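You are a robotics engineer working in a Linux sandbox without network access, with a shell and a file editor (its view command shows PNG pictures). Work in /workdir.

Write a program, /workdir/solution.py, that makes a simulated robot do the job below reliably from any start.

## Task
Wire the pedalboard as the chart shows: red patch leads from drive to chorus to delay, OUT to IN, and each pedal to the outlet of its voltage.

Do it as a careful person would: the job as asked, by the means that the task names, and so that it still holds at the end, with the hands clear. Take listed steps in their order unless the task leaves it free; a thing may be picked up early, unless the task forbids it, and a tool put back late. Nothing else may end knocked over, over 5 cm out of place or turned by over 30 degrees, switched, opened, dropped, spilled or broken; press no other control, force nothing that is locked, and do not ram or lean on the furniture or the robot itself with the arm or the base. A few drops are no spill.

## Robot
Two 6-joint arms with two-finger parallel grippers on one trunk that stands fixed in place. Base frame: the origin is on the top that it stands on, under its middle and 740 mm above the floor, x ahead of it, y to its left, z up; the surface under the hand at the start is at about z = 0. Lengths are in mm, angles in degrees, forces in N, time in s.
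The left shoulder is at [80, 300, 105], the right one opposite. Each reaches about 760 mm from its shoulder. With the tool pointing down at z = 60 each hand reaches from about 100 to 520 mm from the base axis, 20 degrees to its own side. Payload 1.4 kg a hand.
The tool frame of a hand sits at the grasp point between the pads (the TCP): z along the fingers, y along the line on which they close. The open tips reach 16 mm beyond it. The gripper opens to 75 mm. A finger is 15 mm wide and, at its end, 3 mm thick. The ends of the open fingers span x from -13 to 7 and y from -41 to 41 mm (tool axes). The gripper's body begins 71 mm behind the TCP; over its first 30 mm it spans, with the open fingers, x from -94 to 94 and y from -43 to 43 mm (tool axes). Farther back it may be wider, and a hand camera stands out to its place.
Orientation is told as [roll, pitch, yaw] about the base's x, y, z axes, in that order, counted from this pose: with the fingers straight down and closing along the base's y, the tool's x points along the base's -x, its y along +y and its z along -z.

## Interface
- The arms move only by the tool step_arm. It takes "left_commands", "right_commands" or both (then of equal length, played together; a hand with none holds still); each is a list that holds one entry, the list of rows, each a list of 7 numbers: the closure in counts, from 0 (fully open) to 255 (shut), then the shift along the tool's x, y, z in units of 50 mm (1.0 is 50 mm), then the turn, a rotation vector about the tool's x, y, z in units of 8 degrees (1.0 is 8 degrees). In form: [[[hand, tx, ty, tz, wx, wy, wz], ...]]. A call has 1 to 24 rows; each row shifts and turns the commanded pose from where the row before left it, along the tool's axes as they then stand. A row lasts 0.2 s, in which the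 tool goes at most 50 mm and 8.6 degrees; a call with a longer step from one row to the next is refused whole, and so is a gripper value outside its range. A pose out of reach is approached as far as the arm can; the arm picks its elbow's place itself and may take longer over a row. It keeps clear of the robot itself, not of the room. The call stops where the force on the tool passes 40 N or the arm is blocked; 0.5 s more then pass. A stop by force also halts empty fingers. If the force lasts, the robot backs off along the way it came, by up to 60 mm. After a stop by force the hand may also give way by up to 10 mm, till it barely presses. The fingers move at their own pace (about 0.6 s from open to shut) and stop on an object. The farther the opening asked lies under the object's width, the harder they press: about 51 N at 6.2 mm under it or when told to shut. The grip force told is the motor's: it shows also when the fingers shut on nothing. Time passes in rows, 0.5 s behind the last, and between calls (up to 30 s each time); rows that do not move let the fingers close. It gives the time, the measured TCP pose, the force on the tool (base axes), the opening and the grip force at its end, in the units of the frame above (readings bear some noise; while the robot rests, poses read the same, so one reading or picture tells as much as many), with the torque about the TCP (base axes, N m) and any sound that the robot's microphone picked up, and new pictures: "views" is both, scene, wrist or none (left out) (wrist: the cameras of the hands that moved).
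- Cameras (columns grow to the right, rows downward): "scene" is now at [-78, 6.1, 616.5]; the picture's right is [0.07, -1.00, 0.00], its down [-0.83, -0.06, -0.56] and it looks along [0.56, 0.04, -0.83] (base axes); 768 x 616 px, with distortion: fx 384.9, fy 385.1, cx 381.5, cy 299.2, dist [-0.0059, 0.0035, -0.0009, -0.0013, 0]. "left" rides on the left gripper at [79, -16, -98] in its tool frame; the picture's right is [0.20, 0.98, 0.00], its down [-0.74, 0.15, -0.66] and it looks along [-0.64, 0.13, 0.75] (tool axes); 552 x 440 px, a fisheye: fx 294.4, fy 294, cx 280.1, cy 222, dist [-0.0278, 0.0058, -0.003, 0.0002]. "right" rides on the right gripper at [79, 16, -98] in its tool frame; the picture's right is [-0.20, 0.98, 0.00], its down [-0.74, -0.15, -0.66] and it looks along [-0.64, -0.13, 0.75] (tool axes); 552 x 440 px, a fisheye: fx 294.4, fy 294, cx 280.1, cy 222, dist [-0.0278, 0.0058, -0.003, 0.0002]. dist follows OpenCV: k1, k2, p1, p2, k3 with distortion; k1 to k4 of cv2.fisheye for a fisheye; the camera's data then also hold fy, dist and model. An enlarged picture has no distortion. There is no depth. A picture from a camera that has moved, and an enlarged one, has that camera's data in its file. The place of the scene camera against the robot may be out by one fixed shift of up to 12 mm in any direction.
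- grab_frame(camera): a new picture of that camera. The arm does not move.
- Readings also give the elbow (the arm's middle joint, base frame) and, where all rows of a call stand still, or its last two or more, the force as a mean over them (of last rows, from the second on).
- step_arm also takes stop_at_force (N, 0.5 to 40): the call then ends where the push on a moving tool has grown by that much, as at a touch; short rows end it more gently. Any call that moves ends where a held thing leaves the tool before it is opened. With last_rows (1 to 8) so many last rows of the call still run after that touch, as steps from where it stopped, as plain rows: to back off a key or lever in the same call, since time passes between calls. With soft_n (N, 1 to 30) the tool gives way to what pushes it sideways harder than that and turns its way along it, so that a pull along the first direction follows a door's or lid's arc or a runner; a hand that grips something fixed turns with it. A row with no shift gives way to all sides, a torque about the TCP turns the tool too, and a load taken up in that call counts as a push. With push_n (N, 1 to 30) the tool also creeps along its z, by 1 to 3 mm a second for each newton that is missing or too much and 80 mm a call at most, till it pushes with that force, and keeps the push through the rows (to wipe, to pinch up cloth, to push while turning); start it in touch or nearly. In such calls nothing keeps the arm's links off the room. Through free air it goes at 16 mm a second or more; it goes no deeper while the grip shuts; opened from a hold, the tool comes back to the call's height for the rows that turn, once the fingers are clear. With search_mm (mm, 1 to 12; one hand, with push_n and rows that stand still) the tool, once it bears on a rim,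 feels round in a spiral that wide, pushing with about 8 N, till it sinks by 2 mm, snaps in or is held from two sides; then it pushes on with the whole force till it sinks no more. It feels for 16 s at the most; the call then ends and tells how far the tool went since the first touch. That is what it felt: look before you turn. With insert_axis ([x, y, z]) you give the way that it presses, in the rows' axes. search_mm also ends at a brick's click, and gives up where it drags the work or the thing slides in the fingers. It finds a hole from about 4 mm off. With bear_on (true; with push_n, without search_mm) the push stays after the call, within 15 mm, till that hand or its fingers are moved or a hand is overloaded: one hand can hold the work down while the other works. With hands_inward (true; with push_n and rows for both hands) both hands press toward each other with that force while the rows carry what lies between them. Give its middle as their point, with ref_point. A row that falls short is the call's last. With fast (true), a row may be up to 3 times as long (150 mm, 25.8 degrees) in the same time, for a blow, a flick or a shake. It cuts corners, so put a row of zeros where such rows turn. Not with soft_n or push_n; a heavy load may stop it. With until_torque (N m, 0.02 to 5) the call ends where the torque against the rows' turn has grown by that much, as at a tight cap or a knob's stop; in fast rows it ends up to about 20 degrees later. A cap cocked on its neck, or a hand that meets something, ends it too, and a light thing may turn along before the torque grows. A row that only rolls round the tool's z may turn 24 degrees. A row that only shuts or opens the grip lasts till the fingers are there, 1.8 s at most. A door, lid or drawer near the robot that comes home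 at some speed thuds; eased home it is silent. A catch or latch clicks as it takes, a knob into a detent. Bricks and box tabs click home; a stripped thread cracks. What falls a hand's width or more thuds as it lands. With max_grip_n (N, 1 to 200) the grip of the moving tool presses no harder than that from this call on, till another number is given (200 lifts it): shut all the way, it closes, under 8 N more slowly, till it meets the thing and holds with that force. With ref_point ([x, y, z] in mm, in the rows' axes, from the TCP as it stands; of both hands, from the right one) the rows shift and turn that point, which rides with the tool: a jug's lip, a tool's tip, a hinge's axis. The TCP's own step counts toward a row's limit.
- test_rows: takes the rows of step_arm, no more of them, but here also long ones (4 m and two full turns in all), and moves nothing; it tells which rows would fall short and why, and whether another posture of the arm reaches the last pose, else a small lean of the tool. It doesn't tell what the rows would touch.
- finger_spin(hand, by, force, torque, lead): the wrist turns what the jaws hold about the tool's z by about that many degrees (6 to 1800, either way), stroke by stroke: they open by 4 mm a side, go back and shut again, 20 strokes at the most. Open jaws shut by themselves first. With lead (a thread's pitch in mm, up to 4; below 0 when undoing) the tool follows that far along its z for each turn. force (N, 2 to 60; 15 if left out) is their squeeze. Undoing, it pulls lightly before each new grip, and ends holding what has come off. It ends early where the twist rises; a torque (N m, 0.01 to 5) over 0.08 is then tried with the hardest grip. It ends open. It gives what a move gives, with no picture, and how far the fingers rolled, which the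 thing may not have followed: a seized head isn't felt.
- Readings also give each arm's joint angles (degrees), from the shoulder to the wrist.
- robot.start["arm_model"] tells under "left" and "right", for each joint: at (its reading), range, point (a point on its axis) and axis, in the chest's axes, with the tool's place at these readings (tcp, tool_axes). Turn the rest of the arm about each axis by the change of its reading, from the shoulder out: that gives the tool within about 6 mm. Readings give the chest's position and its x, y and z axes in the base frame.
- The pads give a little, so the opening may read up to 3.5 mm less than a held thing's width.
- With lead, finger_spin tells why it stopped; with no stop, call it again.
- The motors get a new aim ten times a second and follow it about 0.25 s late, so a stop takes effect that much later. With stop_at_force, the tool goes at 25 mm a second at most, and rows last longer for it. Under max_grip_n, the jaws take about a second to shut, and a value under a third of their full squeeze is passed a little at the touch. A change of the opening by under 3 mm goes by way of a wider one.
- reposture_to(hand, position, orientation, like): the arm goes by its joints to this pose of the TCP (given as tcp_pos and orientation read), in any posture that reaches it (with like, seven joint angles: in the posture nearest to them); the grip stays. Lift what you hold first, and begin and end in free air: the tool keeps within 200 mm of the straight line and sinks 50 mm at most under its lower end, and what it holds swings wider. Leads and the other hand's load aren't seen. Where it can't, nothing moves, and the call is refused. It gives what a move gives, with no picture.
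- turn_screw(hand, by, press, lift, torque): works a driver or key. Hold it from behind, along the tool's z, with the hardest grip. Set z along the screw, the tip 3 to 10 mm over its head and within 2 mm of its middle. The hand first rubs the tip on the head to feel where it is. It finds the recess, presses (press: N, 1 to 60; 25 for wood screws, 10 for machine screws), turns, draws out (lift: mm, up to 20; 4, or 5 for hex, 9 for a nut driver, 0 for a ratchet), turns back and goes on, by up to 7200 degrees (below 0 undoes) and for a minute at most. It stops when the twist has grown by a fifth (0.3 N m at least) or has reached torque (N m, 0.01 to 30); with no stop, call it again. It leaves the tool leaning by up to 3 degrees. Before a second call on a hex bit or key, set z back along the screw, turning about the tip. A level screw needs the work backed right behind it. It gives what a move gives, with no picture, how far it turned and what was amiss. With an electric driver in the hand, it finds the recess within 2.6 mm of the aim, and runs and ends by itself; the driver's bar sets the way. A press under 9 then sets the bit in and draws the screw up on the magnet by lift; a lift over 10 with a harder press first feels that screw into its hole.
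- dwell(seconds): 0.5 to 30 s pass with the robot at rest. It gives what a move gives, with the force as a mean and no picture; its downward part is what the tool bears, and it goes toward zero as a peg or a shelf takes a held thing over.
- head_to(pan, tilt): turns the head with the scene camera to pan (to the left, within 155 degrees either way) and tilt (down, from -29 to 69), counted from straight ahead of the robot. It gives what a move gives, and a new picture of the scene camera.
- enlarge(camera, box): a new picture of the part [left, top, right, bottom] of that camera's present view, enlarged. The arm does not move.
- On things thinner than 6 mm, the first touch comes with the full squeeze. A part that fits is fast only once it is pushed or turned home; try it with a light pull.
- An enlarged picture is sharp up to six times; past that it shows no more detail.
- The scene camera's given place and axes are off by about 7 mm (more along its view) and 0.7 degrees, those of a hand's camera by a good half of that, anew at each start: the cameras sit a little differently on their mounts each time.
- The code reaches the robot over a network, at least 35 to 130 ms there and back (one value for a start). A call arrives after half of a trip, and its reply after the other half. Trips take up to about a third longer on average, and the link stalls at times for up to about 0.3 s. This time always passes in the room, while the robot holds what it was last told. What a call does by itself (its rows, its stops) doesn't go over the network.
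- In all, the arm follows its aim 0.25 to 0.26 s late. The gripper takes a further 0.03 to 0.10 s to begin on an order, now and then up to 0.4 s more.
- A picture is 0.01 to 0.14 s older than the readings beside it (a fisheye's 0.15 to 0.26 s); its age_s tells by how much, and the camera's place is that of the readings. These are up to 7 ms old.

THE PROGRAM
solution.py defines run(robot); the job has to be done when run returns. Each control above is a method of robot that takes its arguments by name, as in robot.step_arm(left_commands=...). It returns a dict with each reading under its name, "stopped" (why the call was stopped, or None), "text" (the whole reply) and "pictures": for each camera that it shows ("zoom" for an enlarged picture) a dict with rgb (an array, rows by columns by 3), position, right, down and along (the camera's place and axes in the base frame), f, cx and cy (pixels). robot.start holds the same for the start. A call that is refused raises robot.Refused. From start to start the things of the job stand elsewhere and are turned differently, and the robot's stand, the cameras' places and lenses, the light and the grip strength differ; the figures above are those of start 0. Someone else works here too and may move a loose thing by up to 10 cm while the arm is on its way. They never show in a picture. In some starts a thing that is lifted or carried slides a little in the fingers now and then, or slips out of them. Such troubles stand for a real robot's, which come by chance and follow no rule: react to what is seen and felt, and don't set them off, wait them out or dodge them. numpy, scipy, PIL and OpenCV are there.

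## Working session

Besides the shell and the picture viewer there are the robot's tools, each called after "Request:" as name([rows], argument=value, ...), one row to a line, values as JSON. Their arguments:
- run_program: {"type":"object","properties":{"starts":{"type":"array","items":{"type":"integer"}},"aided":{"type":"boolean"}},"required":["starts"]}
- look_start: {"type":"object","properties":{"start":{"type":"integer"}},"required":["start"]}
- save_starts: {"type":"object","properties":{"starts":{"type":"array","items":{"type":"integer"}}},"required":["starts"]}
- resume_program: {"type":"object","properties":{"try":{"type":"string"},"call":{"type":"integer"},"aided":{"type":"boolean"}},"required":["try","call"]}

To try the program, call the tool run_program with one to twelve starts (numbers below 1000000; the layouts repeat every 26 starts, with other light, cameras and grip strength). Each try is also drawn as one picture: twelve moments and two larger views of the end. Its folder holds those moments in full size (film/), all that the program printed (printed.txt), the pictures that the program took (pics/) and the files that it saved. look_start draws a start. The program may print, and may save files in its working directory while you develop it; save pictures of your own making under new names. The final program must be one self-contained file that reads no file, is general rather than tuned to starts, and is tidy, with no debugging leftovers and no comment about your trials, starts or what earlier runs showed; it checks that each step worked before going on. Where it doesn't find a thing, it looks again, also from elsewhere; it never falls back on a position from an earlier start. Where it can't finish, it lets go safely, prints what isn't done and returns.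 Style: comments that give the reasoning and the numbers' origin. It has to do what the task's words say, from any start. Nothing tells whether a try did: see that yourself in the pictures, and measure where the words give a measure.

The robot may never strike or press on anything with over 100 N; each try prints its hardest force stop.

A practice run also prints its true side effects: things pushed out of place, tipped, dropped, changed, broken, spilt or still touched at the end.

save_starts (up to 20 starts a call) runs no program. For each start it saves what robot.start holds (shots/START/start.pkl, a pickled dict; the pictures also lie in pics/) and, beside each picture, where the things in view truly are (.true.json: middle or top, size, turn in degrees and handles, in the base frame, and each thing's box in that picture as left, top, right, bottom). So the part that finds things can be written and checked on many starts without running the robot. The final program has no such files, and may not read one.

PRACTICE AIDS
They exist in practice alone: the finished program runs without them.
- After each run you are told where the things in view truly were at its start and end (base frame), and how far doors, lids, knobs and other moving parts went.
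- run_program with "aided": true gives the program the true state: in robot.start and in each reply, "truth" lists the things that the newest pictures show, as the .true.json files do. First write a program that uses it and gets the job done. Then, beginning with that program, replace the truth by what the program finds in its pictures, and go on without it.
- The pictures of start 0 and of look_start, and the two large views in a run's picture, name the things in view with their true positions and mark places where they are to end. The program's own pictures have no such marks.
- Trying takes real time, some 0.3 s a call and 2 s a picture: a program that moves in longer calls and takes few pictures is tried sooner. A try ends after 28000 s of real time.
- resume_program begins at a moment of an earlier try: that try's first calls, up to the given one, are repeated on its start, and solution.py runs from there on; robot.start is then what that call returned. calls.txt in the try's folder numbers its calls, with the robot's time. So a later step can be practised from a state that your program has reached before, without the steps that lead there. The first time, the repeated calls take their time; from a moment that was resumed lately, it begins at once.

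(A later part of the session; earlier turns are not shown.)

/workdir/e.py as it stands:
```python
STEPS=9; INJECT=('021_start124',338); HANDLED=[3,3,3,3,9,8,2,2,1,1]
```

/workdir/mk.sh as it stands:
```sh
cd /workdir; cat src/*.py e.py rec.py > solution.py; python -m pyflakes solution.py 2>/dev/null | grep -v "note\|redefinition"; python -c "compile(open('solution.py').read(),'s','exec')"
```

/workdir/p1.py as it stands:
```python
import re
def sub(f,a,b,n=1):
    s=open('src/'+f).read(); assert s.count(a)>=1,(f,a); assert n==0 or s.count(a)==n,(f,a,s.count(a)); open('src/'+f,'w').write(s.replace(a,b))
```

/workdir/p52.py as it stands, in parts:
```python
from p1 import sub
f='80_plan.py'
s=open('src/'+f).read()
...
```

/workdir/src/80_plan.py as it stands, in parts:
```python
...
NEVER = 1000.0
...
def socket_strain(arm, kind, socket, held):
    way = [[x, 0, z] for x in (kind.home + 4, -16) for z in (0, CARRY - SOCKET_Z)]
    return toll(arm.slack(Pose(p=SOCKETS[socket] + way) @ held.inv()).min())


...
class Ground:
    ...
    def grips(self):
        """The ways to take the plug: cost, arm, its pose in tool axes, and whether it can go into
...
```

```bash
cd /workdir && cat src/90_job.py rec.py
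```

```text
# ---------------------------------------------------------------------------------------------
# The job
# ---------------------------------------------------------------------------------------------
# The chart: patch leads from OUT to IN; the supply's outlets are 12 V, 18 V and 9 V from the left,
# and drive, chorus and delay take 9 V, 12 V and 18 V. The red leads come first, as the power
# leads will lie across them. Of these the longest run leads, so that no fixed cable takes up its
# slack. Each connection begins at its right socket, which leaves the other plug free on the left.
CHART = [(PATCH, ("delay", IN), ("chorus", OUT)), (PATCH, ("chorus", IN), ("drive", OUT)),
         (BARREL, ("supply", 2), ("drive", POWER)), (BARREL, ("supply", 0), ("chorus", POWER)),
         (BARREL, ("supply", 1), ("delay", POWER))]
PATCH_ZONE = (TABLE_Y > -40) & (TABLE_X < 0)      # where the red leads are handled, and end as loops


def in_the_way(end):
    return end.seen is not None and end.kind is BARREL and PATCH_ZONE[cells(end.seen.middle + 8 * Y[:2])]


def urgency(bench, end):
    """How much speaks for giving this end's lead to the delay before all else. That run is the
    shortest, as suits a lead caught on the board, and it passes to the right of the red loops."""
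    if end.kind is PATCH or not end.seen or end.seen.middle[0] > 0:
        return 0
    outside = distances(bench.overhead.board)[cells(end.cable)]
    caught = outside[-1] < 7 or outside.min() < -30           # its trace ends at the board, or runs well into it
    return 20 * caught + np.clip((end.seen.middle[1] + 48) / 12, 0, 15)


def best_of(moves):
    """The cheapest move that keeps the arm clear of the robot itself."""
    return next((move for move in sorted(moves, key=lambda move: move.cost) if move.arm.clears(move.tools)), None)


def off_the_supply(bench, loose):
    """A move that draws a lead off the supply, if it lies over it with its plugs behind the board.
    It is pinched on the blank strip between the supply's name and its voltages. None if there is no need."""
    y, half, _, top, _ = BOXES["supply"]
    ends = [end for end in loose if end.seen and end.seen.middle[0] > BOARD[1][0] and end.tried.count("tow") < 2]
    strip = grid([26, y, top + BARREL.cable_radius], Y, X, half - 4, 3, 0.5)
    shade = np.nan_to_num(bench.views[1].sample(strip)).max(-1).min(0)
    on_cable = strip[len(strip) // 2, shade < 0.5 * np.median(shade)]
    if not ends or not len(on_cable):
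        return None
    end, pinch = max(ends, key=lambda end: end.seen.middle[1]), on_cable[len(on_cable) // 2]
    tools = [fingers_at([*pinch[:2], top], 0, 5), fingers_at([-40, BOARD[0][1] - 130, 0], 0, 5)]
    return Move(0, "tow", end, bench.right, tools, opening=25, spot=Lying(BARREL, tools[1].p + 170 * unit(X + Y / 2), 25))


def make_room(bench, loose):
    """A move that gets a power plug out of where a red loop is going to cover it. None if there is no need."""
    for end in sorted(filter(in_the_way, loose), key=lambda end: end.seen.middle[1]):
        if len(end.tried + end.mate.tried) < 4:
            ground = Ground(bench, end, None, PATCH_ZONE)
            moves = list(itertools.islice(ground.tows(in_the_way(end.mate)), 8))
            if not any(move.cost < 14 for move in moves):
                moves += ground.all_carries()
            move = best_of(moves)
            if move:
                return move
    return None


def wraps(end, socket, loose):
    """What it costs that other loose leads cross this one's cable. One that lies on top would be
    dragged along, and one that the plug passes over on its way to the socket might get wound in."""
    way, cost = np.linspace(end.seen.middle, SOCKETS[socket][:2] - 40 * X[:2], 40), 0
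    for other in loose:
        if other not in (end, end.mate) and other.seen and apart(other.cable, end.cable).min() < 5:
            on_top = max(other.handled, other.mate.handled) - max(end.handled, end.mate.handled)
            cost += 3.5 * (on_top > 0) + 1.5 * (on_top >= 0 and apart(other.cable, way).min() < 15)
    return cost


def curls(end):
    """How many curls the lead will have with this end in the right one of its sockets. Without
    any, it bends through half a turn clockwise from there to its other plug."""
    mate = end.mate.seen
    if mate is None or np.linalg.norm(end.cable[-1] - mate.middle) > 40:
        return mate is not None and (mate.middle - end.seen.middle) @ way_of(end.seen.yaw + 90) < 0
    steps = np.diff(end.cable, axis=0) @ [1, 1j]
    bend = np.angle(steps[1:] / steps[:-1], deg=True).sum()
    straighten = [(yaw + 180) % 360 - 180 for yaw in (end.seen.yaw, mate.yaw)]
    return abs(round((bend + straighten[0] - straighten[1] + 180) / 360))


def against(bench, end, socket, other_socket):
    """What speaks against beginning a connection with this end."""
    plug, mate = end.seen, end.mate.seen or end.seen
    if end.kind is PATCH:                         # the right plug of the lead that lies farther right
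        left = (mate.middle - plug.middle) @ way_of(plug.yaw + 90) < 0
        return 8 * left + (plug.middle + mate.middle) @ [0.02, 0.05] + 4 * (end.mate.seen is None)
    loose = [other for other in bench.ends if not other.socket]
    return (np.linalg.norm(mate.middle - SOCKETS[other_socket][:2]) / 150 + wraps(end, socket, loose) + 6 * curls(end)
            + np.linalg.norm(plug.middle - SOCKETS[socket][:2]) / 300 + 4 * (end.mate.seen is None))


def begin(bench, ends, sockets):
    """The best move towards beginning a connection with one of these ends."""
    moves = []
    for doubt, end in sorted(((against(bench, end, *sockets), end) for end in ends), key=lambda choice: choice[0]):
        if not any(move.cost < doubt for move in moves):
            for move in Ground(bench, end, sockets[0]).moves():
                move.cost += doubt
                moves.append(move)
    return best_of(moves)


def next_move(bench):
    """The best move towards the chart's first open connection; None if there is none to be seen."""
    filled, loose = bench.filled, [end for end in bench.ends if not end.socket]
    links = [link for link in CHART if not all(socket in filled for socket in link[1:])]
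    for kind, *sockets in links:
        for begun, socket in (sockets, sockets[::-1]):
            if begun in filled:
                end = filled[begun].mate
                return best_of(Ground(bench, end, socket).moves()) if end.seen else None
    move = off_the_supply(bench, loose)
    if move:
        return move
    end = max(loose, key=lambda end: urgency(bench, end))
    if urgency(bench, end) > 0 and not filled:
        move = begin(bench, [end] + [end.mate] * bool(end.mate.seen), CHART[-1][1:])
        if move:
            return move
    kind, *sockets = links[0]
    return ((kind is PATCH and make_room(bench, loose))
            or begin(bench, [end for end in loose if end.kind is kind and end.seen], sockets))


def search(bench):
    """A plug that is needed isn't in sight. Look down with the hand cameras where it was and where
    its cable leads; failing that, tow the cable to draw the plug out of its hiding place."""
    lost = [end for end in bench.ends if not end.socket and not end.seen]
    places = [end.mate.cable[-1] for end in lost if end.mate.seen] + [end.places[-1].middle for end in lost if end.places]
    if any(not end.mate.seen for end in lost):
        places += [np.array(place) for place in itertools.product((-200.0, -80.0), (150, 0, -150, -300))] + [np.array([90.0, -340])]
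    print("SEARCH", places)
    bench.look([place for k, place in enumerate(places) if not k or apart(place[None], np.array(places[:k])) > 50])
    move = next_move(bench)
    for end in sorted(lost, key=lambda end: not end.mate.socket):
        if not move and not end.seen and end.mate.seen and len(end.mate.cable) > 10:
            # Act as if the plug lay where the trace from the other end becomes unsure.
            sure = (Ground(bench, end).doubts(end.mate.cable) < 20).sum()
            line = end.cable = end.mate.cable[:max(sure, 36)][::-1]
            yaw = heading(line[0] - line[2])
            end.seen = Lying(end.kind, line[0] + (end.kind.body / 2 + 10) * way_of(yaw), yaw)
            move = best_of(itertools.islice(Ground(bench, end).tows(length=len(line) * LINK), 8))
    return move


def perform(bench, move):
    end, arm, plug = move.end, move.arm, move.end.seen
    end.tried.append(move.what)
    print("STEP", move.what, bench.ends.index(end), end.seen.middle, round(end.seen.yaw), arm.side, "cost", round(move.cost, 1),
          move.socket if move.what == "plug" else (move.spot.middle.round().tolist(), round(move.spot.yaw)),
          (move.tools[0](CORNER)[:2].round().tolist(), move.tools[-1](CORNER)[:2].round().tolist()) if move.what == "tow" else
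          ("pitch", round(np.degrees(np.arcsin(move.held.R[2, 0]))), "rev" * bool(move.held.R[0, 0] > 0)))
    # A plug from beside the board goes round the corner rather than drag its cable over the boxes.
    via, height = [plug_pose([-50, plug.middle[1], CARRY], plug.yaw)] if plug.middle[0] > -20 else [], CARRY
    if move.what == "plug" and end.kind is PATCH and not end.mate.socket:
        # The stiff red lead moves as a U. Drawn in low from the left, its other plug lags on that side.
        height = SOCKET_Z + 10
        ways = (plug_pose([x, SOCKETS[move.socket][1] + aside, 30], 0)
                for aside in (100, 70, 40) for x in (min(plug.middle[0] + 30, -90), -90, -65, -45))
        via = [way for way in ways if arm.slack(way @ move.held.inv()) > 12][:1]
    bench.misses.append(move.tools[0](CORNER)[:2])
    arm.opening = move.opening or Ground(bench, end).opening(move)
    print("   opening", arm.opening)
    if move.what == "tow":
        tow(bench, arm, end, move.tools[0], move.tools[-1])
        end.places.append(move.spot)
        bench.misses.pop()
        return
    held = pick(bench, arm, end, move.held, 25 if height < CARRY else CARRY - end.kind.radius)
    try:
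        if move.what == "carry":
            lay(arm, end, move.held, move.spot, via)
        else:
            if socket_strain(arm, end.kind, move.socket, held) == NEVER:
                raise Setback(f"the {end.kind.name} plug sits too askew in the {arm.side} hand")
            plugging = Plugging(bench, arm, end, move.socket, held)
            plugging.approach(via, height)
            plugging.insert()
    except Setback:
        if arm.holding and arm.gap > 3 and not end.socket:        # lay it where it is easy to take again
            end.seen = plug
            spot = next((carry.spot for carry in Ground(bench, end, move.socket).carries(0, arm, move.held)), plug)
            back = (arm.pose @ move.held).shifted(-20 * X)
            lay(arm, end, move.held, spot, [back, raised(back, CARRY)])
        raise
    bench.misses.pop()


def hands_off(bench):
    """After a setback: lower what a hand still holds, let go and rise."""
    for arm in bench.arms:
        if not arm.parked:
            tip = arm.pose(CORNER)
            try:
                if arm.holding and tip[2] > 20 and tip[0] < -45:
                    arm.move(arm.pose.shifted((5 - tip[2]) * Z), speed=20, free=False)
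                let_go(arm)
            except Setback as setback:
                print("SETBACK2", setback)


def reseat(bench, end, depth):
    """Take a plugged end again, and push it home."""
    held = grip_on(end.kind, end.kind.grips[0], 20)
    arm = min(bench.arms, key=lambda arm: socket_strain(arm, end.kind, end.socket, held))
    print("STEP reseat", end.socket, depth)
    end.tried.append("reseat")
    plugging = Plugging(bench, arm, end, end.socket, held)
    plugging.take_again(end.kind.home if depth is None else depth)
    plugging.press()
    let_go(arm)


def unseated(bench):
    """The plugged ends that don't show to be home, with their depths. The picture is good to 1.5 mm,
    so one that was heard or felt to go home gets twice that."""
    doubtful = {}
    for end, depth in bench.depths().items():
        if depth is not None and depth > end.kind.home - (3.0 if end.home else 1.5):
            end.home = True
        elif not (end.home and end.tried[-1:] == ["reseat"]):
            end.home, doubtful[end] = False, depth
    return doubtful


def advance(bench):
    """Take the job one step on from a fresh look. Returns False when no step is left to take."""
    bench.look()
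    note("look", bench=bench)
    for arm in bench.arms:
        if len(arm.sights) < 2:
            bench.calibrate(arm)
            return True
    filled = bench.filled.values()
    if len(filled) == len(bench.ends) or not all(end.home for end in filled):
        for end, depth in unseated(bench).items():
            if end.tried.count("reseat") < 3:
                reseat(bench, end, depth)
                return True
    move = len(filled) < len(bench.ends) and (next_move(bench) or search(bench))
    if move:
        perform(bench, move)
    return bool(move)


def run(robot):
    bench = Bench(robot)
    for _ in range(STEPS):
        try:
            if not advance(bench):
                break
        except (Setback, robot.Refused) as setback:
            print("SETBACK", setback)
            hands_off(bench)
    try:
        for arm in bench.arms:
            arm.park()
    except Setback as setback:
        print("Not parked:", setback)
    filled = bench.filled
    print("DONE" if len(filled) == 10 and all(end.home for end in bench.ends) else "STUCK")
    for kind, *sockets in CHART:
        if not all(socket in filled and filled[socket].home for socket in sockets):
            print(f"Not done: the {kind.name} lead between the {sockets[0][0]} and the {sockets[1][0]}.")
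import pickle, glob as _glob, os as _os
def _loadlog(run):
    d=_glob.glob(f'/workdir/runs/{run}*')[0]
    log=pickle.load(open(d+'/log.pkl','rb'))
    fs={}
    for f in sorted(_glob.glob(d+'/pics/*.png'),key=lambda f:int(_os.path.basename(f).split('_')[0])):
        fs.setdefault(f[:-4].split('_')[-1],[]).append(f)
    for n,k,r in log[::-1]:
        for c,p in r.get('pictures',{}).items():
            if 'file' not in p: p['file']=fs[c].pop()
    return log
class Rec:
    def __init__(s,robot,resume=None):
        s.robot=robot; s.Refused=robot.Refused; s.old=[]
        if resume:
            s.old=_loadlog(resume[0])[:resume[1]+1]; s.start=s.fat(s.old.pop(0)[2])
        else: s.start=robot.start
        s.log=[('start',{},s.slim(s.start))]
    def fat(s,r):
        return dict(r,pictures={c:dict(p,rgb=cv2.imread(p['file'])[:,:,::-1].copy()) for c,p in r['pictures'].items()})
    def slim(s,r):
        return {k:({c:{a:b for a,b in p.items() if a!='rgb'} for c,p in v.items()} if k=='pictures' else v) for k,v in r.items()}
    def __getattr__(s,n):
        def f(**k):
            if s.old:
                n0,k,r=s.old.pop(0); assert n0==n,(n0,n,len(s.log)); r=s.fat(r)
            else: r=getattr(s.robot,n)(**k)
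            s.log.append((n,k,s.slim(r))); return r
        return f
    def save(s): pickle.dump(s.log,open('log.pkl','wb'))
def _top(o,plugs=(),lines=()):
    im=np.ascontiguousarray(o.rgb.copy())
    P=lambda p:tuple(int(v) for v in cells(p)[::-1])
    for k,l in enumerate(lines):
        if l is not None:
            for p in l[::2]: cv2.circle(im,P(p),1,[(0,255,255),(255,0,255),(255,255,0),(255,255,255),(80,160,255)][k//2%5],-1)
    for p in plugs:
        if p: cv2.line(im,P(p.at(0.)),P(p.at(p.kind.length)),(0,255,0),1); cv2.circle(im,P(p.at(0.)),2,(0,255,0),-1)
    im=np.ascontiguousarray(im[::-1,::-1])
    for k,p in enumerate(plugs):
        if p:
            c=P(p.at(-8.)); cv2.putText(im,'%d'%k,(im.shape[1]-c[0],im.shape[0]-c[1]),0,.45,(255,255,255),1)
    return im.clip(0,255).astype(np.uint8)
_run=run
def run(robot):
    global print, note
    import builtins, traceback, time
    np.set_printoptions(precision=1,suppress=True,linewidth=200)
    robot=Rec(robot,globals().get('RESUME'))
    out=open('out.txt','w'); notes=[]
    plain=lambda v:(v.R,v.p) if isinstance(v,Pose) else v
    def print(*a):
        t=[r['t'] for _,_,r in robot.log if 't' in r][-1]
        builtins.print(f'[{len(robot.log)-1} {t:.0f}s]',*a,file=out,flush=True)
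    def note(what,bench=None,**k):
        n=len(robot.log)-1
        if bench:
            cv2.imwrite(f'top_{n:03d}.jpg',_top(bench.overhead,[e.seen for e in bench.ends],[None if e.socket else e.cable for e in bench.ends])[...,::-1])
            k=dict(handled=[e.handled for e in bench.ends],scene=bench.scene.pose,base=bench.left.base,sockets=[e.socket for e in bench.ends],errors=[a.errors for a in bench.arms],
                ends=[(e.seen and (e.seen.middle,e.seen.yaw,e.seen.score),e.cable,[t if isinstance(t,str) else (t[0],t[1].side) for t in e.tried],e.home) for e in bench.ends])
            print('look base',bench.left.base.p[:2],round(heading(bench.left.base.R[:,0]),1),[None if e.socket else e.seen and round(float(e.seen.score),2) for e in bench.ends])
        notes.append((what,n,{a:plain(b) for a,b in k.items()}))
    try: _run(robot)
    except Exception: print(traceback.format_exc())
    finally: robot.save(); pickle.dump(notes,open('notes.pkl','wb'))
if 'INJECT' in globals():
    _nts=pickle.load(open(_glob.glob(f'/workdir/runs/{INJECT[0]}*')[0]+'/notes.pkl','rb'))
    _looks=[(i,k) for w,i,k in _nts if w=='look']
    RESUME=(INJECT[0],_looks[2][0]); _advance=advance; _state=[]
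    def advance(bench):
        if len(bench.robot.log)>_looks[1][0]+3 and not _state:
            _state.append(1); bench.look(); bench.robot.old=[]
            k=[k for i,k in _looks if i==INJECT[1]][0]
            for e,s,(seen,cable,tried,home) in zip(bench.ends,k['sockets'],k['ends']):
                e.socket=s; e.seen=seen and Lying(e.kind,*seen); e.places=[e.seen]*bool(seen); e.home=home; e.cable=None
            for e,h in zip(bench.ends,k.get('handled',globals().get('HANDLED',[]))): e.handled=h
            r=bench.robot.dwell(seconds=0.5)
            for arm in bench.arms: arm.take(r); arm.reset_command()
        return _advance(bench)
```

```bash
cd /workdir && cat > /tmp/a.py <<'EOF'
from p1 import sub
sub('80_plan.py','''        moves = []
        for cost, arm, held, forward in self.grips() if self.socket else []:
            cost += socket_strain(arm, self.kind, self.socket, held) if forward else NEVER
''','''        moves = []
        # A plug that may belong to another lead is better laid out in the open first, where its cable shows.
        doubt = 2 * max(0, 4 - self.end.sureness) * bool(self.end.mate.socket)
        for cost, arm, held, forward in self.grips() if self.socket else []:
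            cost += doubt + socket_strain(arm, self.kind, self.socket, held) if forward else NEVER
''')
EOF
PYTHONPATH=. python /tmp/a.py; sed -i "s/print('look base',bench.left.base.p\[:2\],round(heading(bench.left.base.R\[:,0\]),1),\[None if e.socket else e.seen and round(float(e.seen.score),2) for e in bench.ends\])/print('look base',bench.left.base.p[:2],round(heading(bench.left.base.R[:,0]),1),[None if e.socket else e.seen and round(float(e.seen.score),2) for e in bench.ends],'mates',' '.join(f'{k}-{bench.ends.index(e.mate)}:{e.sureness:.0f}' for k,e in enumerate(bench.ends) if k<bench.ends.index(e.mate)))/" rec.py; grep -n "look base" rec.py; echo "STEPS=36" > e.py && sh mk.sh; cat sm.py
```

```text
61:            print('look base',bench.left.base.p[:2],round(heading(bench.left.base.R[:,0]),1),[None if e.socket else e.seen and round(float(e.seen.score),2) for e in bench.ends],'mates',' '.join(f'{k}-{bench.ends.index(e.mate)}:{e.sureness:.0f}' for k,e in enumerate(bench.ends) if k<bench.ends.index(e.mate)))
import sys,glob,re
for d in sorted(glob.glob(f'runs/{sys.argv[1]}*'),key=lambda d:int(d.split('start')[1])):
    out=[]
    for l in open(d+'/out.txt'):
        m=re.match(r'\[(\d+) \d+s\] (STEP|SETBACK|DONE|STUCK|SEARCH|Trace)(.*)',l)
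        if not m: 
            if re.match(r'\w*Error',l): out.append(l.strip())
            continue
        n,w,r=m.groups(); r=r.split()
        if w=='STEP':
            if r[0]=='reseat': out.append(f'{n}:RESEAT'); continue
            c=r[r.index('cost')+1]; arm=r[r.index('cost')-1][0]
            out.append(f"{n}:{r[0][0].upper()}{r[1]}{arm}{'~' if 'rev' in l else ''}"+(f'({float(c):.0f})' if float(c)>7 else ''))
        elif w=='SETBACK': out.append('!'+' '.join(x for x in r if x not in('the','left','right'))[:34]+'!')
        else: out.append(w)
    s=int(d.split('start')[1]); print(f'{s}/L{s%26}',' '.join(out))
```

Request:
run_program(starts=[134,135,136,137,138,139,140,141])

```text
start 134: the program ran to its end; ended at 765 s after 628 calls; force stops 0; side effects: none; picture: runs/023_start134/film.png
truly, at the start (base frame, mm): red patch lead middle [178.0, 209.0, 3.0]; patch plug middle [228.0, 117.0, 7.0], turned -28.0 degrees; patch plug middle [190.0, 105.0, 7.0], turned -36.0 degrees; red patch lead middle [340.0, 308.0, 3.0]; patch plug middle [365.0, 207.0, 7.0], turned -43.0 degrees; patch plug middle [326.0, 205.0, 7.0], turned -51.0 degrees; black power lead middle [321.0, -72.0, 2.0]; black power plug middle [310.0, 78.0, 6.0], turned 7.0 degrees; black power plug middle [350.0, 76.0, 6.0], turned 27.0 degrees; black power lead middle [399.0, -148.0, 2.0]; black power plug middle [327.0, -16.0, 6.0], turned -74.0 degrees; black power plug middle [364.0, -1.0, 6.0], turned 44.0 degrees; black power lead middle [315.0, -331.0, 2.0]; black power plug middle [465.0, -342.0, 6.0], turned -94.0 degrees; black power plug middle [457.0, -381.0, 6.0], turned -91.0 degrees; pedalboard middle [471.0, 3.0, 40.0], turned -90.0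 degrees
truly, at the end (base frame, mm): red patch lead middle [292.0, 14.0, 33.0]; patch plug middle [394.0, 41.0, 40.0], turned -89.0 degrees; patch plug middle [394.0, -17.0, 40.0], turned 85.0 degrees; red patch lead middle [293.0, 129.0, 24.0]; patch plug middle [394.0, 159.0, 40.0], turned -89.0 degrees; patch plug middle [394.0, 101.0, 40.0], turned 67.0 degrees; black power lead middle [324.0, -85.0, 23.0]; black power plug middle [388.0, 71.0, 40.0], turned -88.0 degrees; black power plug middle [388.0, -175.0, 40.0], turned -91.0 degrees; black power lead middle [370.0, -168.0, 18.0]; black power plug middle [388.0, -139.0, 40.0], turned -23.0 degrees; black power plug middle [388.0, -47.0, 40.0], turned -88.0 degrees; black power lead middle [315.0, -3.0, 24.0]; black power plug middle [388.0, 189.0, 40.0], turned -89.0 degrees; black power plug middle [388.0, -211.0, 40.0], turned -83.0 degrees; pedalboard middle [471.0, 3.0, 40.0], turned -90.0 degrees

start 135: the program ran to its end; ended at 555 s after 462 calls; force stops 0; side effects: none; picture: runs/023_start135/film.png
truly, at the start (base frame, mm): red patch lead middle [216.0, 229.0, 3.0]; patch plug middle [237.0, 127.0, 7.0], turned -45.0 degrees; patch plug middle [197.0, 127.0, 7.0], turned -53.0 degrees; red patch lead middle [354.0, 281.0, 3.0]; patch plug middle [358.0, 177.0, 7.0], turned -55.0 degrees; patch plug middle [318.0, 183.0, 7.0], turned -63.0 degrees; black power lead middle [299.0, -217.0, 7.0]; black power plug middle [218.0, -93.0, 6.0], turned 12.0 degrees; black power plug middle [255.0, -72.0, 5.0], turned 24.0 degrees; black power lead middle [322.0, -136.0, 4.0]; black power plug middle [330.0, 12.0, 5.0], turned -10.0 degrees; black power plug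 middle [370.0, 8.0, 5.0], turned -9.0 degrees; black power lead middle [309.0, -204.0, 4.0]; black power plug middle [449.0, -262.0, 5.0], turned 54.0 degrees; black power plug middle [425.0, -296.0, 5.0], turned -117.0 degrees; pedalboard middle [471.0, 53.0, 40.0], turned -90.0 degrees
truly, at the end (base frame, mm): red patch lead middle [293.0, 61.0, 25.0]; patch plug middle [394.0, 91.0, 40.0], turned -88.0 degrees; patch plug middle [394.0, 33.0, 40.0], turned 82.0 degrees; red patch lead middle [292.0, 179.0, 28.0]; patch plug middle [394.0, 209.0, 40.0], turned -89.0 degrees; patch plug middle [394.0, 151.0, 40.0], turned 84.0 degrees; black power lead middle [339.0, 13.0, 33.0]; black power plug middle [388.0, 239.0, 40.0], turned -89.0 degrees; black power plug middle [388.0, -160.0, 40.0], turned -88.0 degrees; black power lead middle [332.0, -92.0, 21.0]; black power plug middle [388.0, 3.0, 40.0], turned -87.0 degrees; black power plug middle [388.0, -125.0, 40.0], turned -88.0 degrees; black power lead middle [321.0, -47.0, 29.0]; black power plug middle [388.0, -89.0, 40.0], turned -98.0 degrees; black power plug middle [388.0, 120.0, 40.0], turned -88.0 degrees; pedalboard middle [471.0, 53.0, 40.0], turned -90.0 degrees

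start 136: the program ran to its end; ended at 692 s after 546 calls; force stops 0; side effects: none; picture: runs/023_start136/film.png
truly, at the start (base frame, mm): red patch lead middle [242.0, 355.0, 3.0]; patch plug middle [214.0, 254.0, 7.0], turned -113.0 degrees; patch plug middle [179.0, 272.0, 7.0], turned -39.0 degrees; red patch lead middle [304.0, 413.0, 3.0]; patch plug middle [340.0, 316.0, 7.0], turned -158.0 degrees; patch plug middle [301.0, 308.0, 7.0], turned -3.0 degrees; black power lead middle [277.0, 70.0, 2.0]; black power plug middle [300.0, 216.0, 6.0], turned -7.0 degrees; black power plug middle [339.0, 208.0, 6.0], turned -6.0 degrees; black power lead middle [363.0, -100.0, 2.0]; black power plug middle [311.0, 42.0, 6.0], turned 20.0 degrees; black power plug middle [350.0, 50.0, 6.0], turned 23.0 degrees; black power lead middle [410.0, -319.0, 2.0]; black power plug middle [520.0, -216.0, 6.0], turned -47.0 degrees; black power plug middle [543.0, -249.0, 6.0], turned -44.0 degrees; pedalboard middle [463.0, 105.0, 40.0], turned -91.0 degrees
truly, at the end (base frame, mm): red patch lead middle [299.0, 252.0, 24.0]; patch plug middle [387.0, 204.0, 40.0], turned -89.0 degrees; patch plug middle [388.0, 262.0, 40.0], turned -90.0 degrees; red patch lead middle [285.0, 118.0, 25.0]; patch plug middle [387.0, 144.0, 40.0], turned -90.0 degrees; patch plug middle [386.0, 86.0, 40.0], turned -84.0 degrees; black power lead middle [235.0, 3.0, 14.0]; black power plug middle [379.0, 56.0, 40.0], turned -42.0 degrees; black power plug middle [378.0, -72.0, 40.0], turned -73.0 degrees; black power lead middle [244.0, 57.0, 16.0]; black power plug middle [381.0, 174.0, 40.0], turned -71.0 degrees; black power plug middle [378.0,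 -36.0, 40.0], turned -86.0 degrees; black power lead middle [304.0, 91.0, 34.0]; black power plug middle [382.0, 292.0, 40.0], turned -90.0 degrees; black power plug middle [377.0, -107.0, 40.0], turned 81.0 degrees; pedalboard middle [463.0, 105.0, 40.0], turned -91.0 degrees

start 137: the program ran to its end; ended at 995 s after 844 calls; force stops 0; side effects: none; picture: runs/023_start137/film.png
truly, at the start (base frame, mm): red patch lead middle [214.0, 290.0, 3.0]; patch plug middle [233.0, 187.0, 7.0], turned -34.0 degrees; patch plug middle [193.0, 188.0, 7.0], turned -32.0 degrees; red patch lead middle [280.0, 283.0, 3.0]; patch plug middle [342.0, 199.0, 7.0], turned -101.0 degrees; patch plug middle [306.0, 182.0, 7.0], turned -17.0 degrees; black power lead middle [255.0, -43.0, 3.0]; black power plug middle [183.0, 90.0, 5.0], turned -161.0 degrees; black power plug middle [221.0, 103.0, 5.0], turned -160.0 degrees; black power lead middle [236.0, -97.0, 3.0]; black power plug middle [300.0, 39.0, 6.0], turned -85.0 degrees; black power plug middle [333.0, 17.0, 6.0], turned -24.0 degrees; black power lead middle [450.0, -171.0, 2.0]; black power plug middle [603.0, -163.0, 6.0], turned -106.0 degrees; black power plug middle [588.0, -199.0, 6.0], turned -106.0 degrees; pedalboard middle [471.0, 103.0, 40.0], turned -90.0 degrees
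truly, at the end (base frame, mm): red patch lead middle [293.0, 124.0, 32.0]; patch plug middle [394.0, 141.0, 40.0], turned -89.0 degrees; patch plug middle [394.0, 83.0, 40.0], turned 43.0 degrees; red patch lead middle [293.0, 228.0, 25.0]; patch plug middle [394.0, 259.0, 40.0], turned -89.0 degrees; patch plug middle [394.0, 201.0, 40.0], turned 80.0 degrees; black power lead middle [289.0, 72.0, 23.0]; black power plug middle [383.0, 53.0, 40.0], turned -90.0 degrees; black power plug middle [387.0, -74.0, 40.0], turned 83.0 degrees; black power lead middle [283.0, 217.0, 30.0]; black power plug middle [388.0, 289.0, 40.0], turned -81.0 degrees; black power plug middle [253.0, 304.0, 6.0], turned -172.0 degrees; black power lead middle [265.0, 31.0, 33.0]; black power plug middle [388.0, 171.0, 40.0], turned -100.0 degrees; black power plug middle [388.0, -39.0, 40.0], turned -91.0 degrees; pedalboard middle [471.0, 103.0, 40.0], turned -90.0 degrees

start 138: the program ran to its end; ended at 657 s after 542 calls; force stops 0; side effects: none; picture: runs/023_start138/film.png
truly, at the start (base frame, mm): red patch lead middle [144.0, 331.0, 3.0]; patch plug middle [204.0, 246.0, 7.0], turned -22.0 degrees; patch plug middle [167.0, 230.0, 7.0], turned -30.0 degrees; red patch lead middle [267.0, 366.0, 3.0]; patch plug middle [301.0, 267.0, 7.0], turned -38.0 degrees; patch plug middle [262.0, 262.0, 7.0], turned -45.0 degrees; black power lead middle [228.0, -26.0, 4.0]; black power plug middle [139.0, 96.0, 5.0], turned -150.0 degrees; black power plug middle [172.0, 112.0, 5.0], turned -157.0 degrees; black power lead middle [262.0, -87.0, 7.0]; black power plug middle [269.0, 63.0, 5.0], turned 166.0 degrees; black power plug middle [306.0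, 56.0, 5.0], turned 176.0 degrees; black power lead middle [321.0, -139.0, 4.0]; black power plug middle [473.0, -148.0, 5.0], turned -103.0 degrees; black power plug middle [462.0, -188.0, 5.0], turned -103.0 degrees; pedalboard middle [416.0, 204.0, 40.0], turned -91.0 degrees
truly, at the end (base frame, mm): red patch lead middle [144.0, 331.0, 3.0]; patch plug middle [204.0, 246.0, 7.0], turned -22.0 degrees; patch plug middle [167.0, 230.0, 7.0], turned -30.0 degrees; red patch lead middle [267.0, 366.0, 3.0]; patch plug middle [301.0, 267.0, 7.0], turned -38.0 degrees; patch plug middle [262.0, 262.0, 7.0], turned -45.0 degrees; black power lead middle [228.0, -26.0, 4.0]; black power plug middle [139.0, 96.0, 5.0], turned -150.0 degrees; black power plug middle [172.0, 112.0, 5.0], turned -157.0 degrees; black power lead middle [262.0, -87.0, 7.0]; black power plug middle [269.0, 63.0, 5.0], turned 166.0 degrees; black power plug middle [306.0, 56.0, 5.0], turned 176.0 degrees; black power lead middle [321.0, -139.0, 4.0]; black power plug middle [473.0, -148.0, 5.0], turned -103.0 degrees; black power plug middle [462.0, -188.0, 5.0], turned -103.0 degrees; pedalboard middle [416.0, 204.0, 40.0], turned -91.0 degrees

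start 139: the program ran to its end; ended at 1126 s after 820 calls; force stops 0; side effects: none; picture: runs/023_start139/film.png
truly, at the start (base frame, mm): red patch lead middle [228.0, 280.0, 3.0]; patch plug middle [234.0, 176.0, 7.0], turned -54.0 degrees; patch plug middle [195.0, 181.0, 7.0], turned -61.0 degrees; red patch lead middle [284.0, 278.0, 3.0]; patch plug middle [312.0, 177.0, 7.0], turned -41.0 degrees; patch plug middle [272.0, 174.0, 7.0], turned -49.0 degrees; black power lead middle [230.0, -136.0, 3.0]; black power plug middle [176.0, 5.0, 5.0], turned -165.0 degrees; black power plug middle [215.0, 14.0, 5.0], turned -168.0 degrees; black power lead middle [338.0, -94.0, 31.0]; black power plug middle [264.0, 21.0, 5.0], turned 32.0 degrees; black power plug middle [298.0, 41.0, 6.0], turned 39.0 degrees; black power lead middle [186.0, -164.0, 3.0]; black power plug middle [324.0, -218.0, 6.0], turned -126.0 degrees; black power plug middle [307.0, -256.0, 6.0], turned -170.0 degrees; pedalboard middle [415.0, 71.0, 40.0], turned -90.0 degrees
truly, at the end (base frame, mm): red patch lead middle [236.0, 79.0, 28.0]; patch plug middle [338.0, 109.0, 40.0], turned -87.0 degrees; patch plug middle [338.0, 51.0, 40.0], turned 83.0 degrees; red patch lead middle [236.0, 197.0, 29.0]; patch plug middle [338.0, 227.0, 40.0], turned -89.0 degrees; patch plug middle [338.0, 169.0, 40.0], turned 85.0 degrees; black power lead middle [256.0, -44.0, 20.0]; black power plug middle [325.0, -6.0, 17.0], turned 87.0 degrees; black power plug middle [331.0, -143.0, 40.0], turned 83.0 degrees; black power lead middle [262.0, -91.0, 13.0]; black power plug middle [328.0, 20.0, 39.0], turned -90.0 degrees; black power plug middle [331.0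, -108.0, 40.0], turned -84.0 degrees; black power lead middle [215.0, 28.0, 4.0]; black power plug middle [239.0, -127.0, 6.0], turned 166.0 degrees; black power plug middle [200.0, -112.0, 6.0], turned 106.0 degrees; pedalboard middle [415.0, 71.0, 40.0], turned -90.0 degrees

start 140: the program ran to its end; ended at 596 s after 479 calls; force stops 0; side effects: none; picture: runs/023_start140/film.png
truly, at the start (base frame, mm): red patch lead middle [197.0, 378.0, 3.0]; patch plug middle [225.0, 277.0, 7.0], turned -41.0 degrees; patch plug middle [186.0, 274.0, 7.0], turned -49.0 degrees; red patch lead middle [271.0, 326.0, 3.0]; patch plug middle [311.0, 229.0, 7.0], turned -35.0 degrees; patch plug middle [271.0, 222.0, 7.0], turned -43.0 degrees; black power lead middle [186.0, -177.0, 2.0]; black power plug middle [190.0, -26.0, 6.0], turned -2.0 degrees; black power plug middle [230.0, -33.0, 6.0], turned 1.0 degrees; black power lead middle [306.0, -34.0, 2.0]; black power plug middle [212.0, 84.0, 6.0], turned 38.0 degrees; black power plug middle [247.0, 105.0, 6.0], turned 41.0 degrees; black power lead middle [301.0, -335.0, 2.0]; black power plug middle [435.0, -265.0, 6.0], turned -63.0 degrees; black power plug middle [448.0, -303.0, 6.0], turned -60.0 degrees; pedalboard middle [413.0, 60.0, 40.0], turned -90.0 degrees
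truly, at the end (base frame, mm): red patch lead middle [300.0, 212.0, 31.0]; patch plug middle [337.0, 158.0, 40.0], turned 58.0 degrees; patch plug middle [337.0, 216.0, 40.0], turned 90.0 degrees; red patch lead middle [235.0, 70.0, 25.0]; patch plug middle [336.0, 98.0, 40.0], turned -89.0 degrees; patch plug middle [336.0, 40.0, 40.0], turned 82.0 degrees; black power lead middle [230.0, 47.0, 20.0]; black power plug middle [331.0, 246.0, 40.0], turned -90.0 degrees; black power plug middle [329.0, -154.0, 40.0], turned -80.0 degrees; black power lead middle [296.0, -96.0, 13.0]; black power plug middle [330.0, 10.0, 40.0], turned -87.0 degrees; black power plug middle [329.0, -118.0, 40.0], turned -78.0 degrees; black power lead middle [211.0, 23.0, 23.0]; black power plug middle [330.0, 128.0, 40.0], turned -99.0 degrees; black power plug middle [329.0, -82.0, 40.0], turned -93.0 degrees; pedalboard middle [413.0, 60.0, 40.0], turned -90.0 degrees

start 141: the program ran to its end; ended at 560 s after 471 calls; force stops 0; side effects: none; picture: runs/023_start141/film.png
truly, at the start (base frame, mm): red patch lead middle [224.0, 233.0, 5.0]; patch plug middle [188.0, 135.0, 7.0], turned -31.0 degrees; patch plug middle [162.0, 150.0, 7.0], turned -28.0 degrees; red patch lead middle [273.0, 207.0, 3.0]; patch plug middle [292.0, 105.0, 7.0], turned -162.0 degrees; patch plug middle [259.0, 104.0, 7.0], turned -56.0 degrees; black power lead middle [228.0, -197.0, 3.0]; black power plug middle [210.0, -46.0, 5.0], turned 4.0 degrees; black power plug middle [253.0, -49.0, 5.0], turned -2.0 degrees; black power lead middle [289.0, -172.0, 2.0]; black power plug middle [297.0, -22.0, 6.0], turned 30.0 degrees; black power plug middle [336.0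, -28.0, 6.0], turned 20.0 degrees; black power lead middle [494.0, -353.0, 2.0]; black power plug middle [605.0, -251.0, 6.0], turned -47.0 degrees; black power plug middle [628.0, -284.0, 6.0], turned -44.0 degrees; pedalboard middle [463.0, -3.0, 40.0], turned -89.0 degrees
truly, at the end (base frame, mm): red patch lead middle [283.0, 123.0, 32.0]; patch plug middle [385.0, 94.0, 40.0], turned 92.0 degrees; patch plug middle [384.0, 152.0, 40.0], turned 91.0 degrees; red patch lead middle [285.0, 5.0, 28.0]; patch plug middle [386.0, 34.0, 40.0], turned -88.0 degrees; patch plug middle [387.0, -24.0, 40.0], turned 84.0 degrees; black power lead middle [282.0, -16.0, 28.0]; black power plug middle [378.0, 182.0, 40.0], turned -91.0 degrees; black power plug middle [383.0, -217.0, 40.0], turned 89.0 degrees; black power lead middle [244.0, -132.0, 19.0]; black power plug middle [381.0, -54.0, 40.0], turned -86.0 degrees; black power plug middle [382.0, -182.0, 40.0], turned -78.0 degrees; black power lead middle [398.0, -260.0, 14.0]; black power plug middle [590.0, -256.0, 6.0], turned -74.0 degrees; black power plug middle [382.0, -146.0, 40.0], turned -87.0 degrees; steel rule middle [170.0, 590.0, 201.0], turned 8.0 degrees
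```

```bash
cd /workdir; python sm.py 023; head -c 3000 runs/023_start138/out.txt
```

```text
134/L4 41:C6l~(7) 62:P9r(9) 95:P8r 126:T7r !arm was held back! 142:T7r !arm was held back! 158:T7r(9) !came out ('delay', 1)! 174:T6r 191:P6r 232:P3l 271:P2r 303:P1l(19) 335:P0l 366:P4r 397:C5r 418:T5r 435:T5r(7) 452:T5l(13) 469:T5l(12) !arm was stopped (stopped in row 11! 487:P5l(14) 518:P7r(19) 552:T8l 571:T8r 588:P8r DONE
135/L5 43:P9r 75:P8r 106:P2l 138:P3r 170:P1l(11) 204:P0l 235:P5r 266:C4r 289:P4l 320:P6r !power plug isn't where it should b! 332:P7r 361:C6r~ 380:T6r !power cable isn't where it should ! 391:P6r DONE
136/L6 44:P7l 100:P6l 132:P1l(19) 165:P0l 196:C2l~(14) 215:C3r~(14) !arm was stopped (out of reach)! 225:T3l(14) 244:T2l(24) 262:P2l(34) 296:T3l(13) !patch cable isn't where it should ! 306:T3l(16) !patch cable isn't where it should ! 316:T3l(21) 332:P3l 365:P5r 396:C4r 417:P4l 447:T9r(12) 465:P9r 496:T8r(10) 513:P8l DONE
137/L7 43:P5r 76:P4r 109:P3l 141:C2l~ 164:T2l 179:C2r(9) 198:T2l(8) 213:C2r(11) 233:P2l 265:T1l(10) 282:P1l(8) 313:P0l 345:P9r 375:P8l(10) !arm was held back! !came out ('delay', 1)! 398:T7r(13) 413:C7r(7) 432:T6r(28) !arm was held back! 448:T6r(29) !came out ('supply', 2)! 467:C4r 490:T4l 509:C4l 532:T4l 551:P4l 583:P9r(10) 618:P8l !arm was held back! 643:C8l 664:P8l 696:P7r(9) 727:T6r(24) !arm was stopped (stopped in row 4 ! 743:T6r(30) 760:T6l(12) 777:P6l !came out ('supply', 2)! 810:C9l 830:C9l~(8) STUCK
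138/L8 !arm was stopped (out of reach)! !arm was stopped (out of reach)! !arm was stopped (out of reach)! !arm was stopped (out of reach)! !arm was stopped (out of reach)! !arm was stopped (out of reach)! !arm was stopped (out of reach)! !arm was stopped (out of reach)! !arm was stopped (out of reach)! !arm was stopped (out of reach)! !arm was stopped (out of reach)! !arm was stopped (out of reach)! !arm was stopped (out of reach)! !arm was stopped (out of reach)! !arm was stopped (out of reach)! !arm was stopped (out of reach)! !arm was stopped (out of reach)! !arm was stopped (out of reach)! !arm was stopped (out of reach)! !arm was stopped (out of reach)! !arm was stopped (out of reach)! !arm was stopped (out of reach)! !arm was stopped (out of reach)! !arm was stopped (out of reach)! !arm was stopped (out of reach)! !arm was stopped (out of reach)! !arm was stopped (out of reach)! !arm was stopped (out of reach)! !arm was stopped (out of reach)! !arm was stopped (out of reach)! !arm was stopped (out of reach)! !arm was stopped (out of reach)! !arm was stopped (out of reach)! !arm was stopped (out of reach)! !arm was stopped (out of reach)! !arm was stopped (out of reach)! STUCK
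139/L9 41:C5l~ 62:P5r 98:P4r 130:P2l 168:P3r 204:P1l(10) 236:P0l 268:P7r 299:C6l~(12) 318:T6l(13) 333:C6r(14) 355:P6l !hand holds 3.3 mm instead of 10.8! SEARCH 382:T6r(19) SEARCH 407:T6r(27) !power cable isn't where it should ! SEARCH 426:T6r(28) 444:P6l(14) !power plug isn't where it should b! 457:T6l(18) !arm was held back! SEARCH 484:T6r(24) SEARCH 509:T6r(26) SEARCH 535:T6r(29) SEARCH 559:T6l(24) 577:C6r~(17) SEARCH 606:T8r(25) 623:T8l(11) !arm was stopped (stopped in row 8 ! SEARCH 646:T8r(28) !power cable isn't where it should ! SEARCH 668:T8l(31) SEARCH 694:T8r(26) SEARCH 719:T8r(28) !power cable isn't where it should ! SEARCH 742:P8l(22) !hand holds 2.1 mm instead of 10.8! 758:C8r(25) !power plug isn't where it should b! 768:C8r(31) !power plug isn't where it should b! 778:T8r(33) !arm was held back! 797:P8l(18) !power plug isn't where it should b! 810:T8l(20) STUCK
140/L10 42:P4r 77:P5r 117:P0l(15) 153:P1r 184:T3l(26) !arm was stopped (stopped in row 11! 201:C2l~(33) 222:P2l(27) 253:T3l(19) 268:C3l~(9) 288:P3l 323:P8r 356:C9l~(12) 378:P9l 409:P7r 443:P6r DONE
141/L11 43:P9r 74:P8r 104:T7r(9) 121:P1l(7) 154:P0r 184:T3l(13) 204:T3l(25) !arm was stopped (stopped in row 3 ! 224:T3l(26) 242:P2l(39) 278:P3l 310:P7r 339:C6r(8) 360:T6l 377:P6l 408:P5r 438:T4r(11) !hand doesn't feel one power cable! 452:T4r(14) !arm was stopped (stopped in row 1 ! SEARCH STUCK
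[6 5s] look base [-340.3 -212.6] 0.9 [0.97, 0.96, 0.91, 0.9, 1.0, 1.0, 1.0, 1.0, 0.94, 0.89] mates 0-1:7 2-3:7 4-5:5 6-7:4 8-9:4
[8 14s]    tips [-0.6  3.3 -1.4]
[10 16s]    tips [-0.6  3.3 -1.4]
[12 17s]    tips [-0.6  3.3 -1.4]
[13 20s]    short: ["left hand out of reach, approached as far as the arm can: row 10 (row 10: the arm would meet the robot's body; short by 27.0 mm and 5.0 degrees)"]
[14 20s] SETBACK the left arm was stopped (out of reach)
[21 24s] look base [-340.4 -212.5] 0.9 [0.95, 0.94, 0.9, 0.91, 1.0, 1.0, 1.0, 1.0, 0.95, 0.87] mates 0-1:14 2-3:14 4-5:10 6-7:12 8-9:10
[23 32s]    tips [-0. -0.  0.]
[25 34s]    tips [ 0.  0. -0.]
[27 35s]    tips [ 0. -0. -0.]
[28 38s]    short: ["left hand out of reach, approached as far as the arm can: row 10 (row 10: the arm would meet the robot's body; short by 29.0 mm and 5.0 degrees)"]
[29 39s] SETBACK the left arm was stopped (out of reach)
[36 42s] look base [-340.4 -212.5] 0.9 [0.95, 0.97, 0.87, 0.92, 1.0, 1.0, 1.0, 1.0, 0.94, 0.89] mates 0-1:14 2-3:14 4-5:14 6-7:14 8-9:14
[38 50s]    tips [-0. -0.  0.]
[40 52s]    tips [-0. -0.  0.]
[42 53s]    tips [-0.  0.  0.]
[43 56s]    short: ["left hand out of reach, approached as far as the arm can: row 9 (row 9: the arm would meet the robot's body; short by 4.0 mm and 1.0 degrees)"]
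[44 57s] SETBACK the left arm was stopped (out of reach)
[51 60s] look base [-340.4 -212.5] 0.9 [0.96, 0.94, 0.88, 0.91, 1.0, 1.0, 1.0, 1.0, 0.94, 0.89] mates 0-1:14 2-3:14 4-5:14 6-7:14 8-9:14
[53 68s]    tips [-0.  0.  0.]
[55 70s]    tips [-0.  0.  0.]
[57 72s]    tips [ 0.  0. -0.]
[58 74s]    short: ["left hand out of reach, approached as far as the arm can: row 10 (row 10: the arm would meet the robot's body; short by 24.0 mm and 4.0 degrees)"]
[59 75s] SETBACK the left arm was stopped (out of reach)
[66 79s] look base [-340.4 -212.5] 0.9 [0.95, 0.93, 0.87, 0.9, 1.0, 1.0, 1.0, 1.0, 0.95, 0.89] mates 0-1:14 2-3:14 4-5:14 6-7:14 8-9:14
[68 87s]    tips [-0. -0.  0.]
[70 88s]    tips [-0.  0. -0.]
[72 90s]    tips [-0.  0. -0.]
[73 93s]    short: ["left hand out of reach, approached as far as the arm can: row 10 (row 10: the arm would meet the robot's body; short by 33.0 mm and 5.0 degrees)"]
[74 93s] SETBACK the left arm was stopped (out of reach)
[81 97s] look base [-340.4 -212.5] 0.9 [0.94, 0.93, 0.89, 0.91, 1.0, 1.0, 1.0, 1.0, 0.95, 0.89] mates 0-1:14 2-3:14 4-5:14 6-7:14 8-9:14
[83 105s]    tips [ 0.1 -0.   0.1]
[85 106s]    tips [0. 0. 0.]
[87 108s]    tips [ 0.1 -0.   0. ]
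[88 110s]    short: ["left hand out of reach, approached as far as the arm can: row 10 (row 10: the arm would meet the robot's body; short by 27.0 mm and 4.0 degrees)"]
[89 111s] SETBACK the left arm was stopped (out of reach)
[96 115s] look base [-340.4 -212.5] 0.9 [0.96, 0.94, 0.87, 0.91, 1.0, 1.0, 1.0, 1.0, 0.95, 0.89] mates 0-1:14 2-3:14 4-5:14 6-7:14 8-9:14
[98 123s]    tips [-0. -0.  0.]
[100 124s]    tips [ 0. -0. -0.]
[102 126s]    tips [-0.  0.  0.]
[103 128s]    short: ["left han
```

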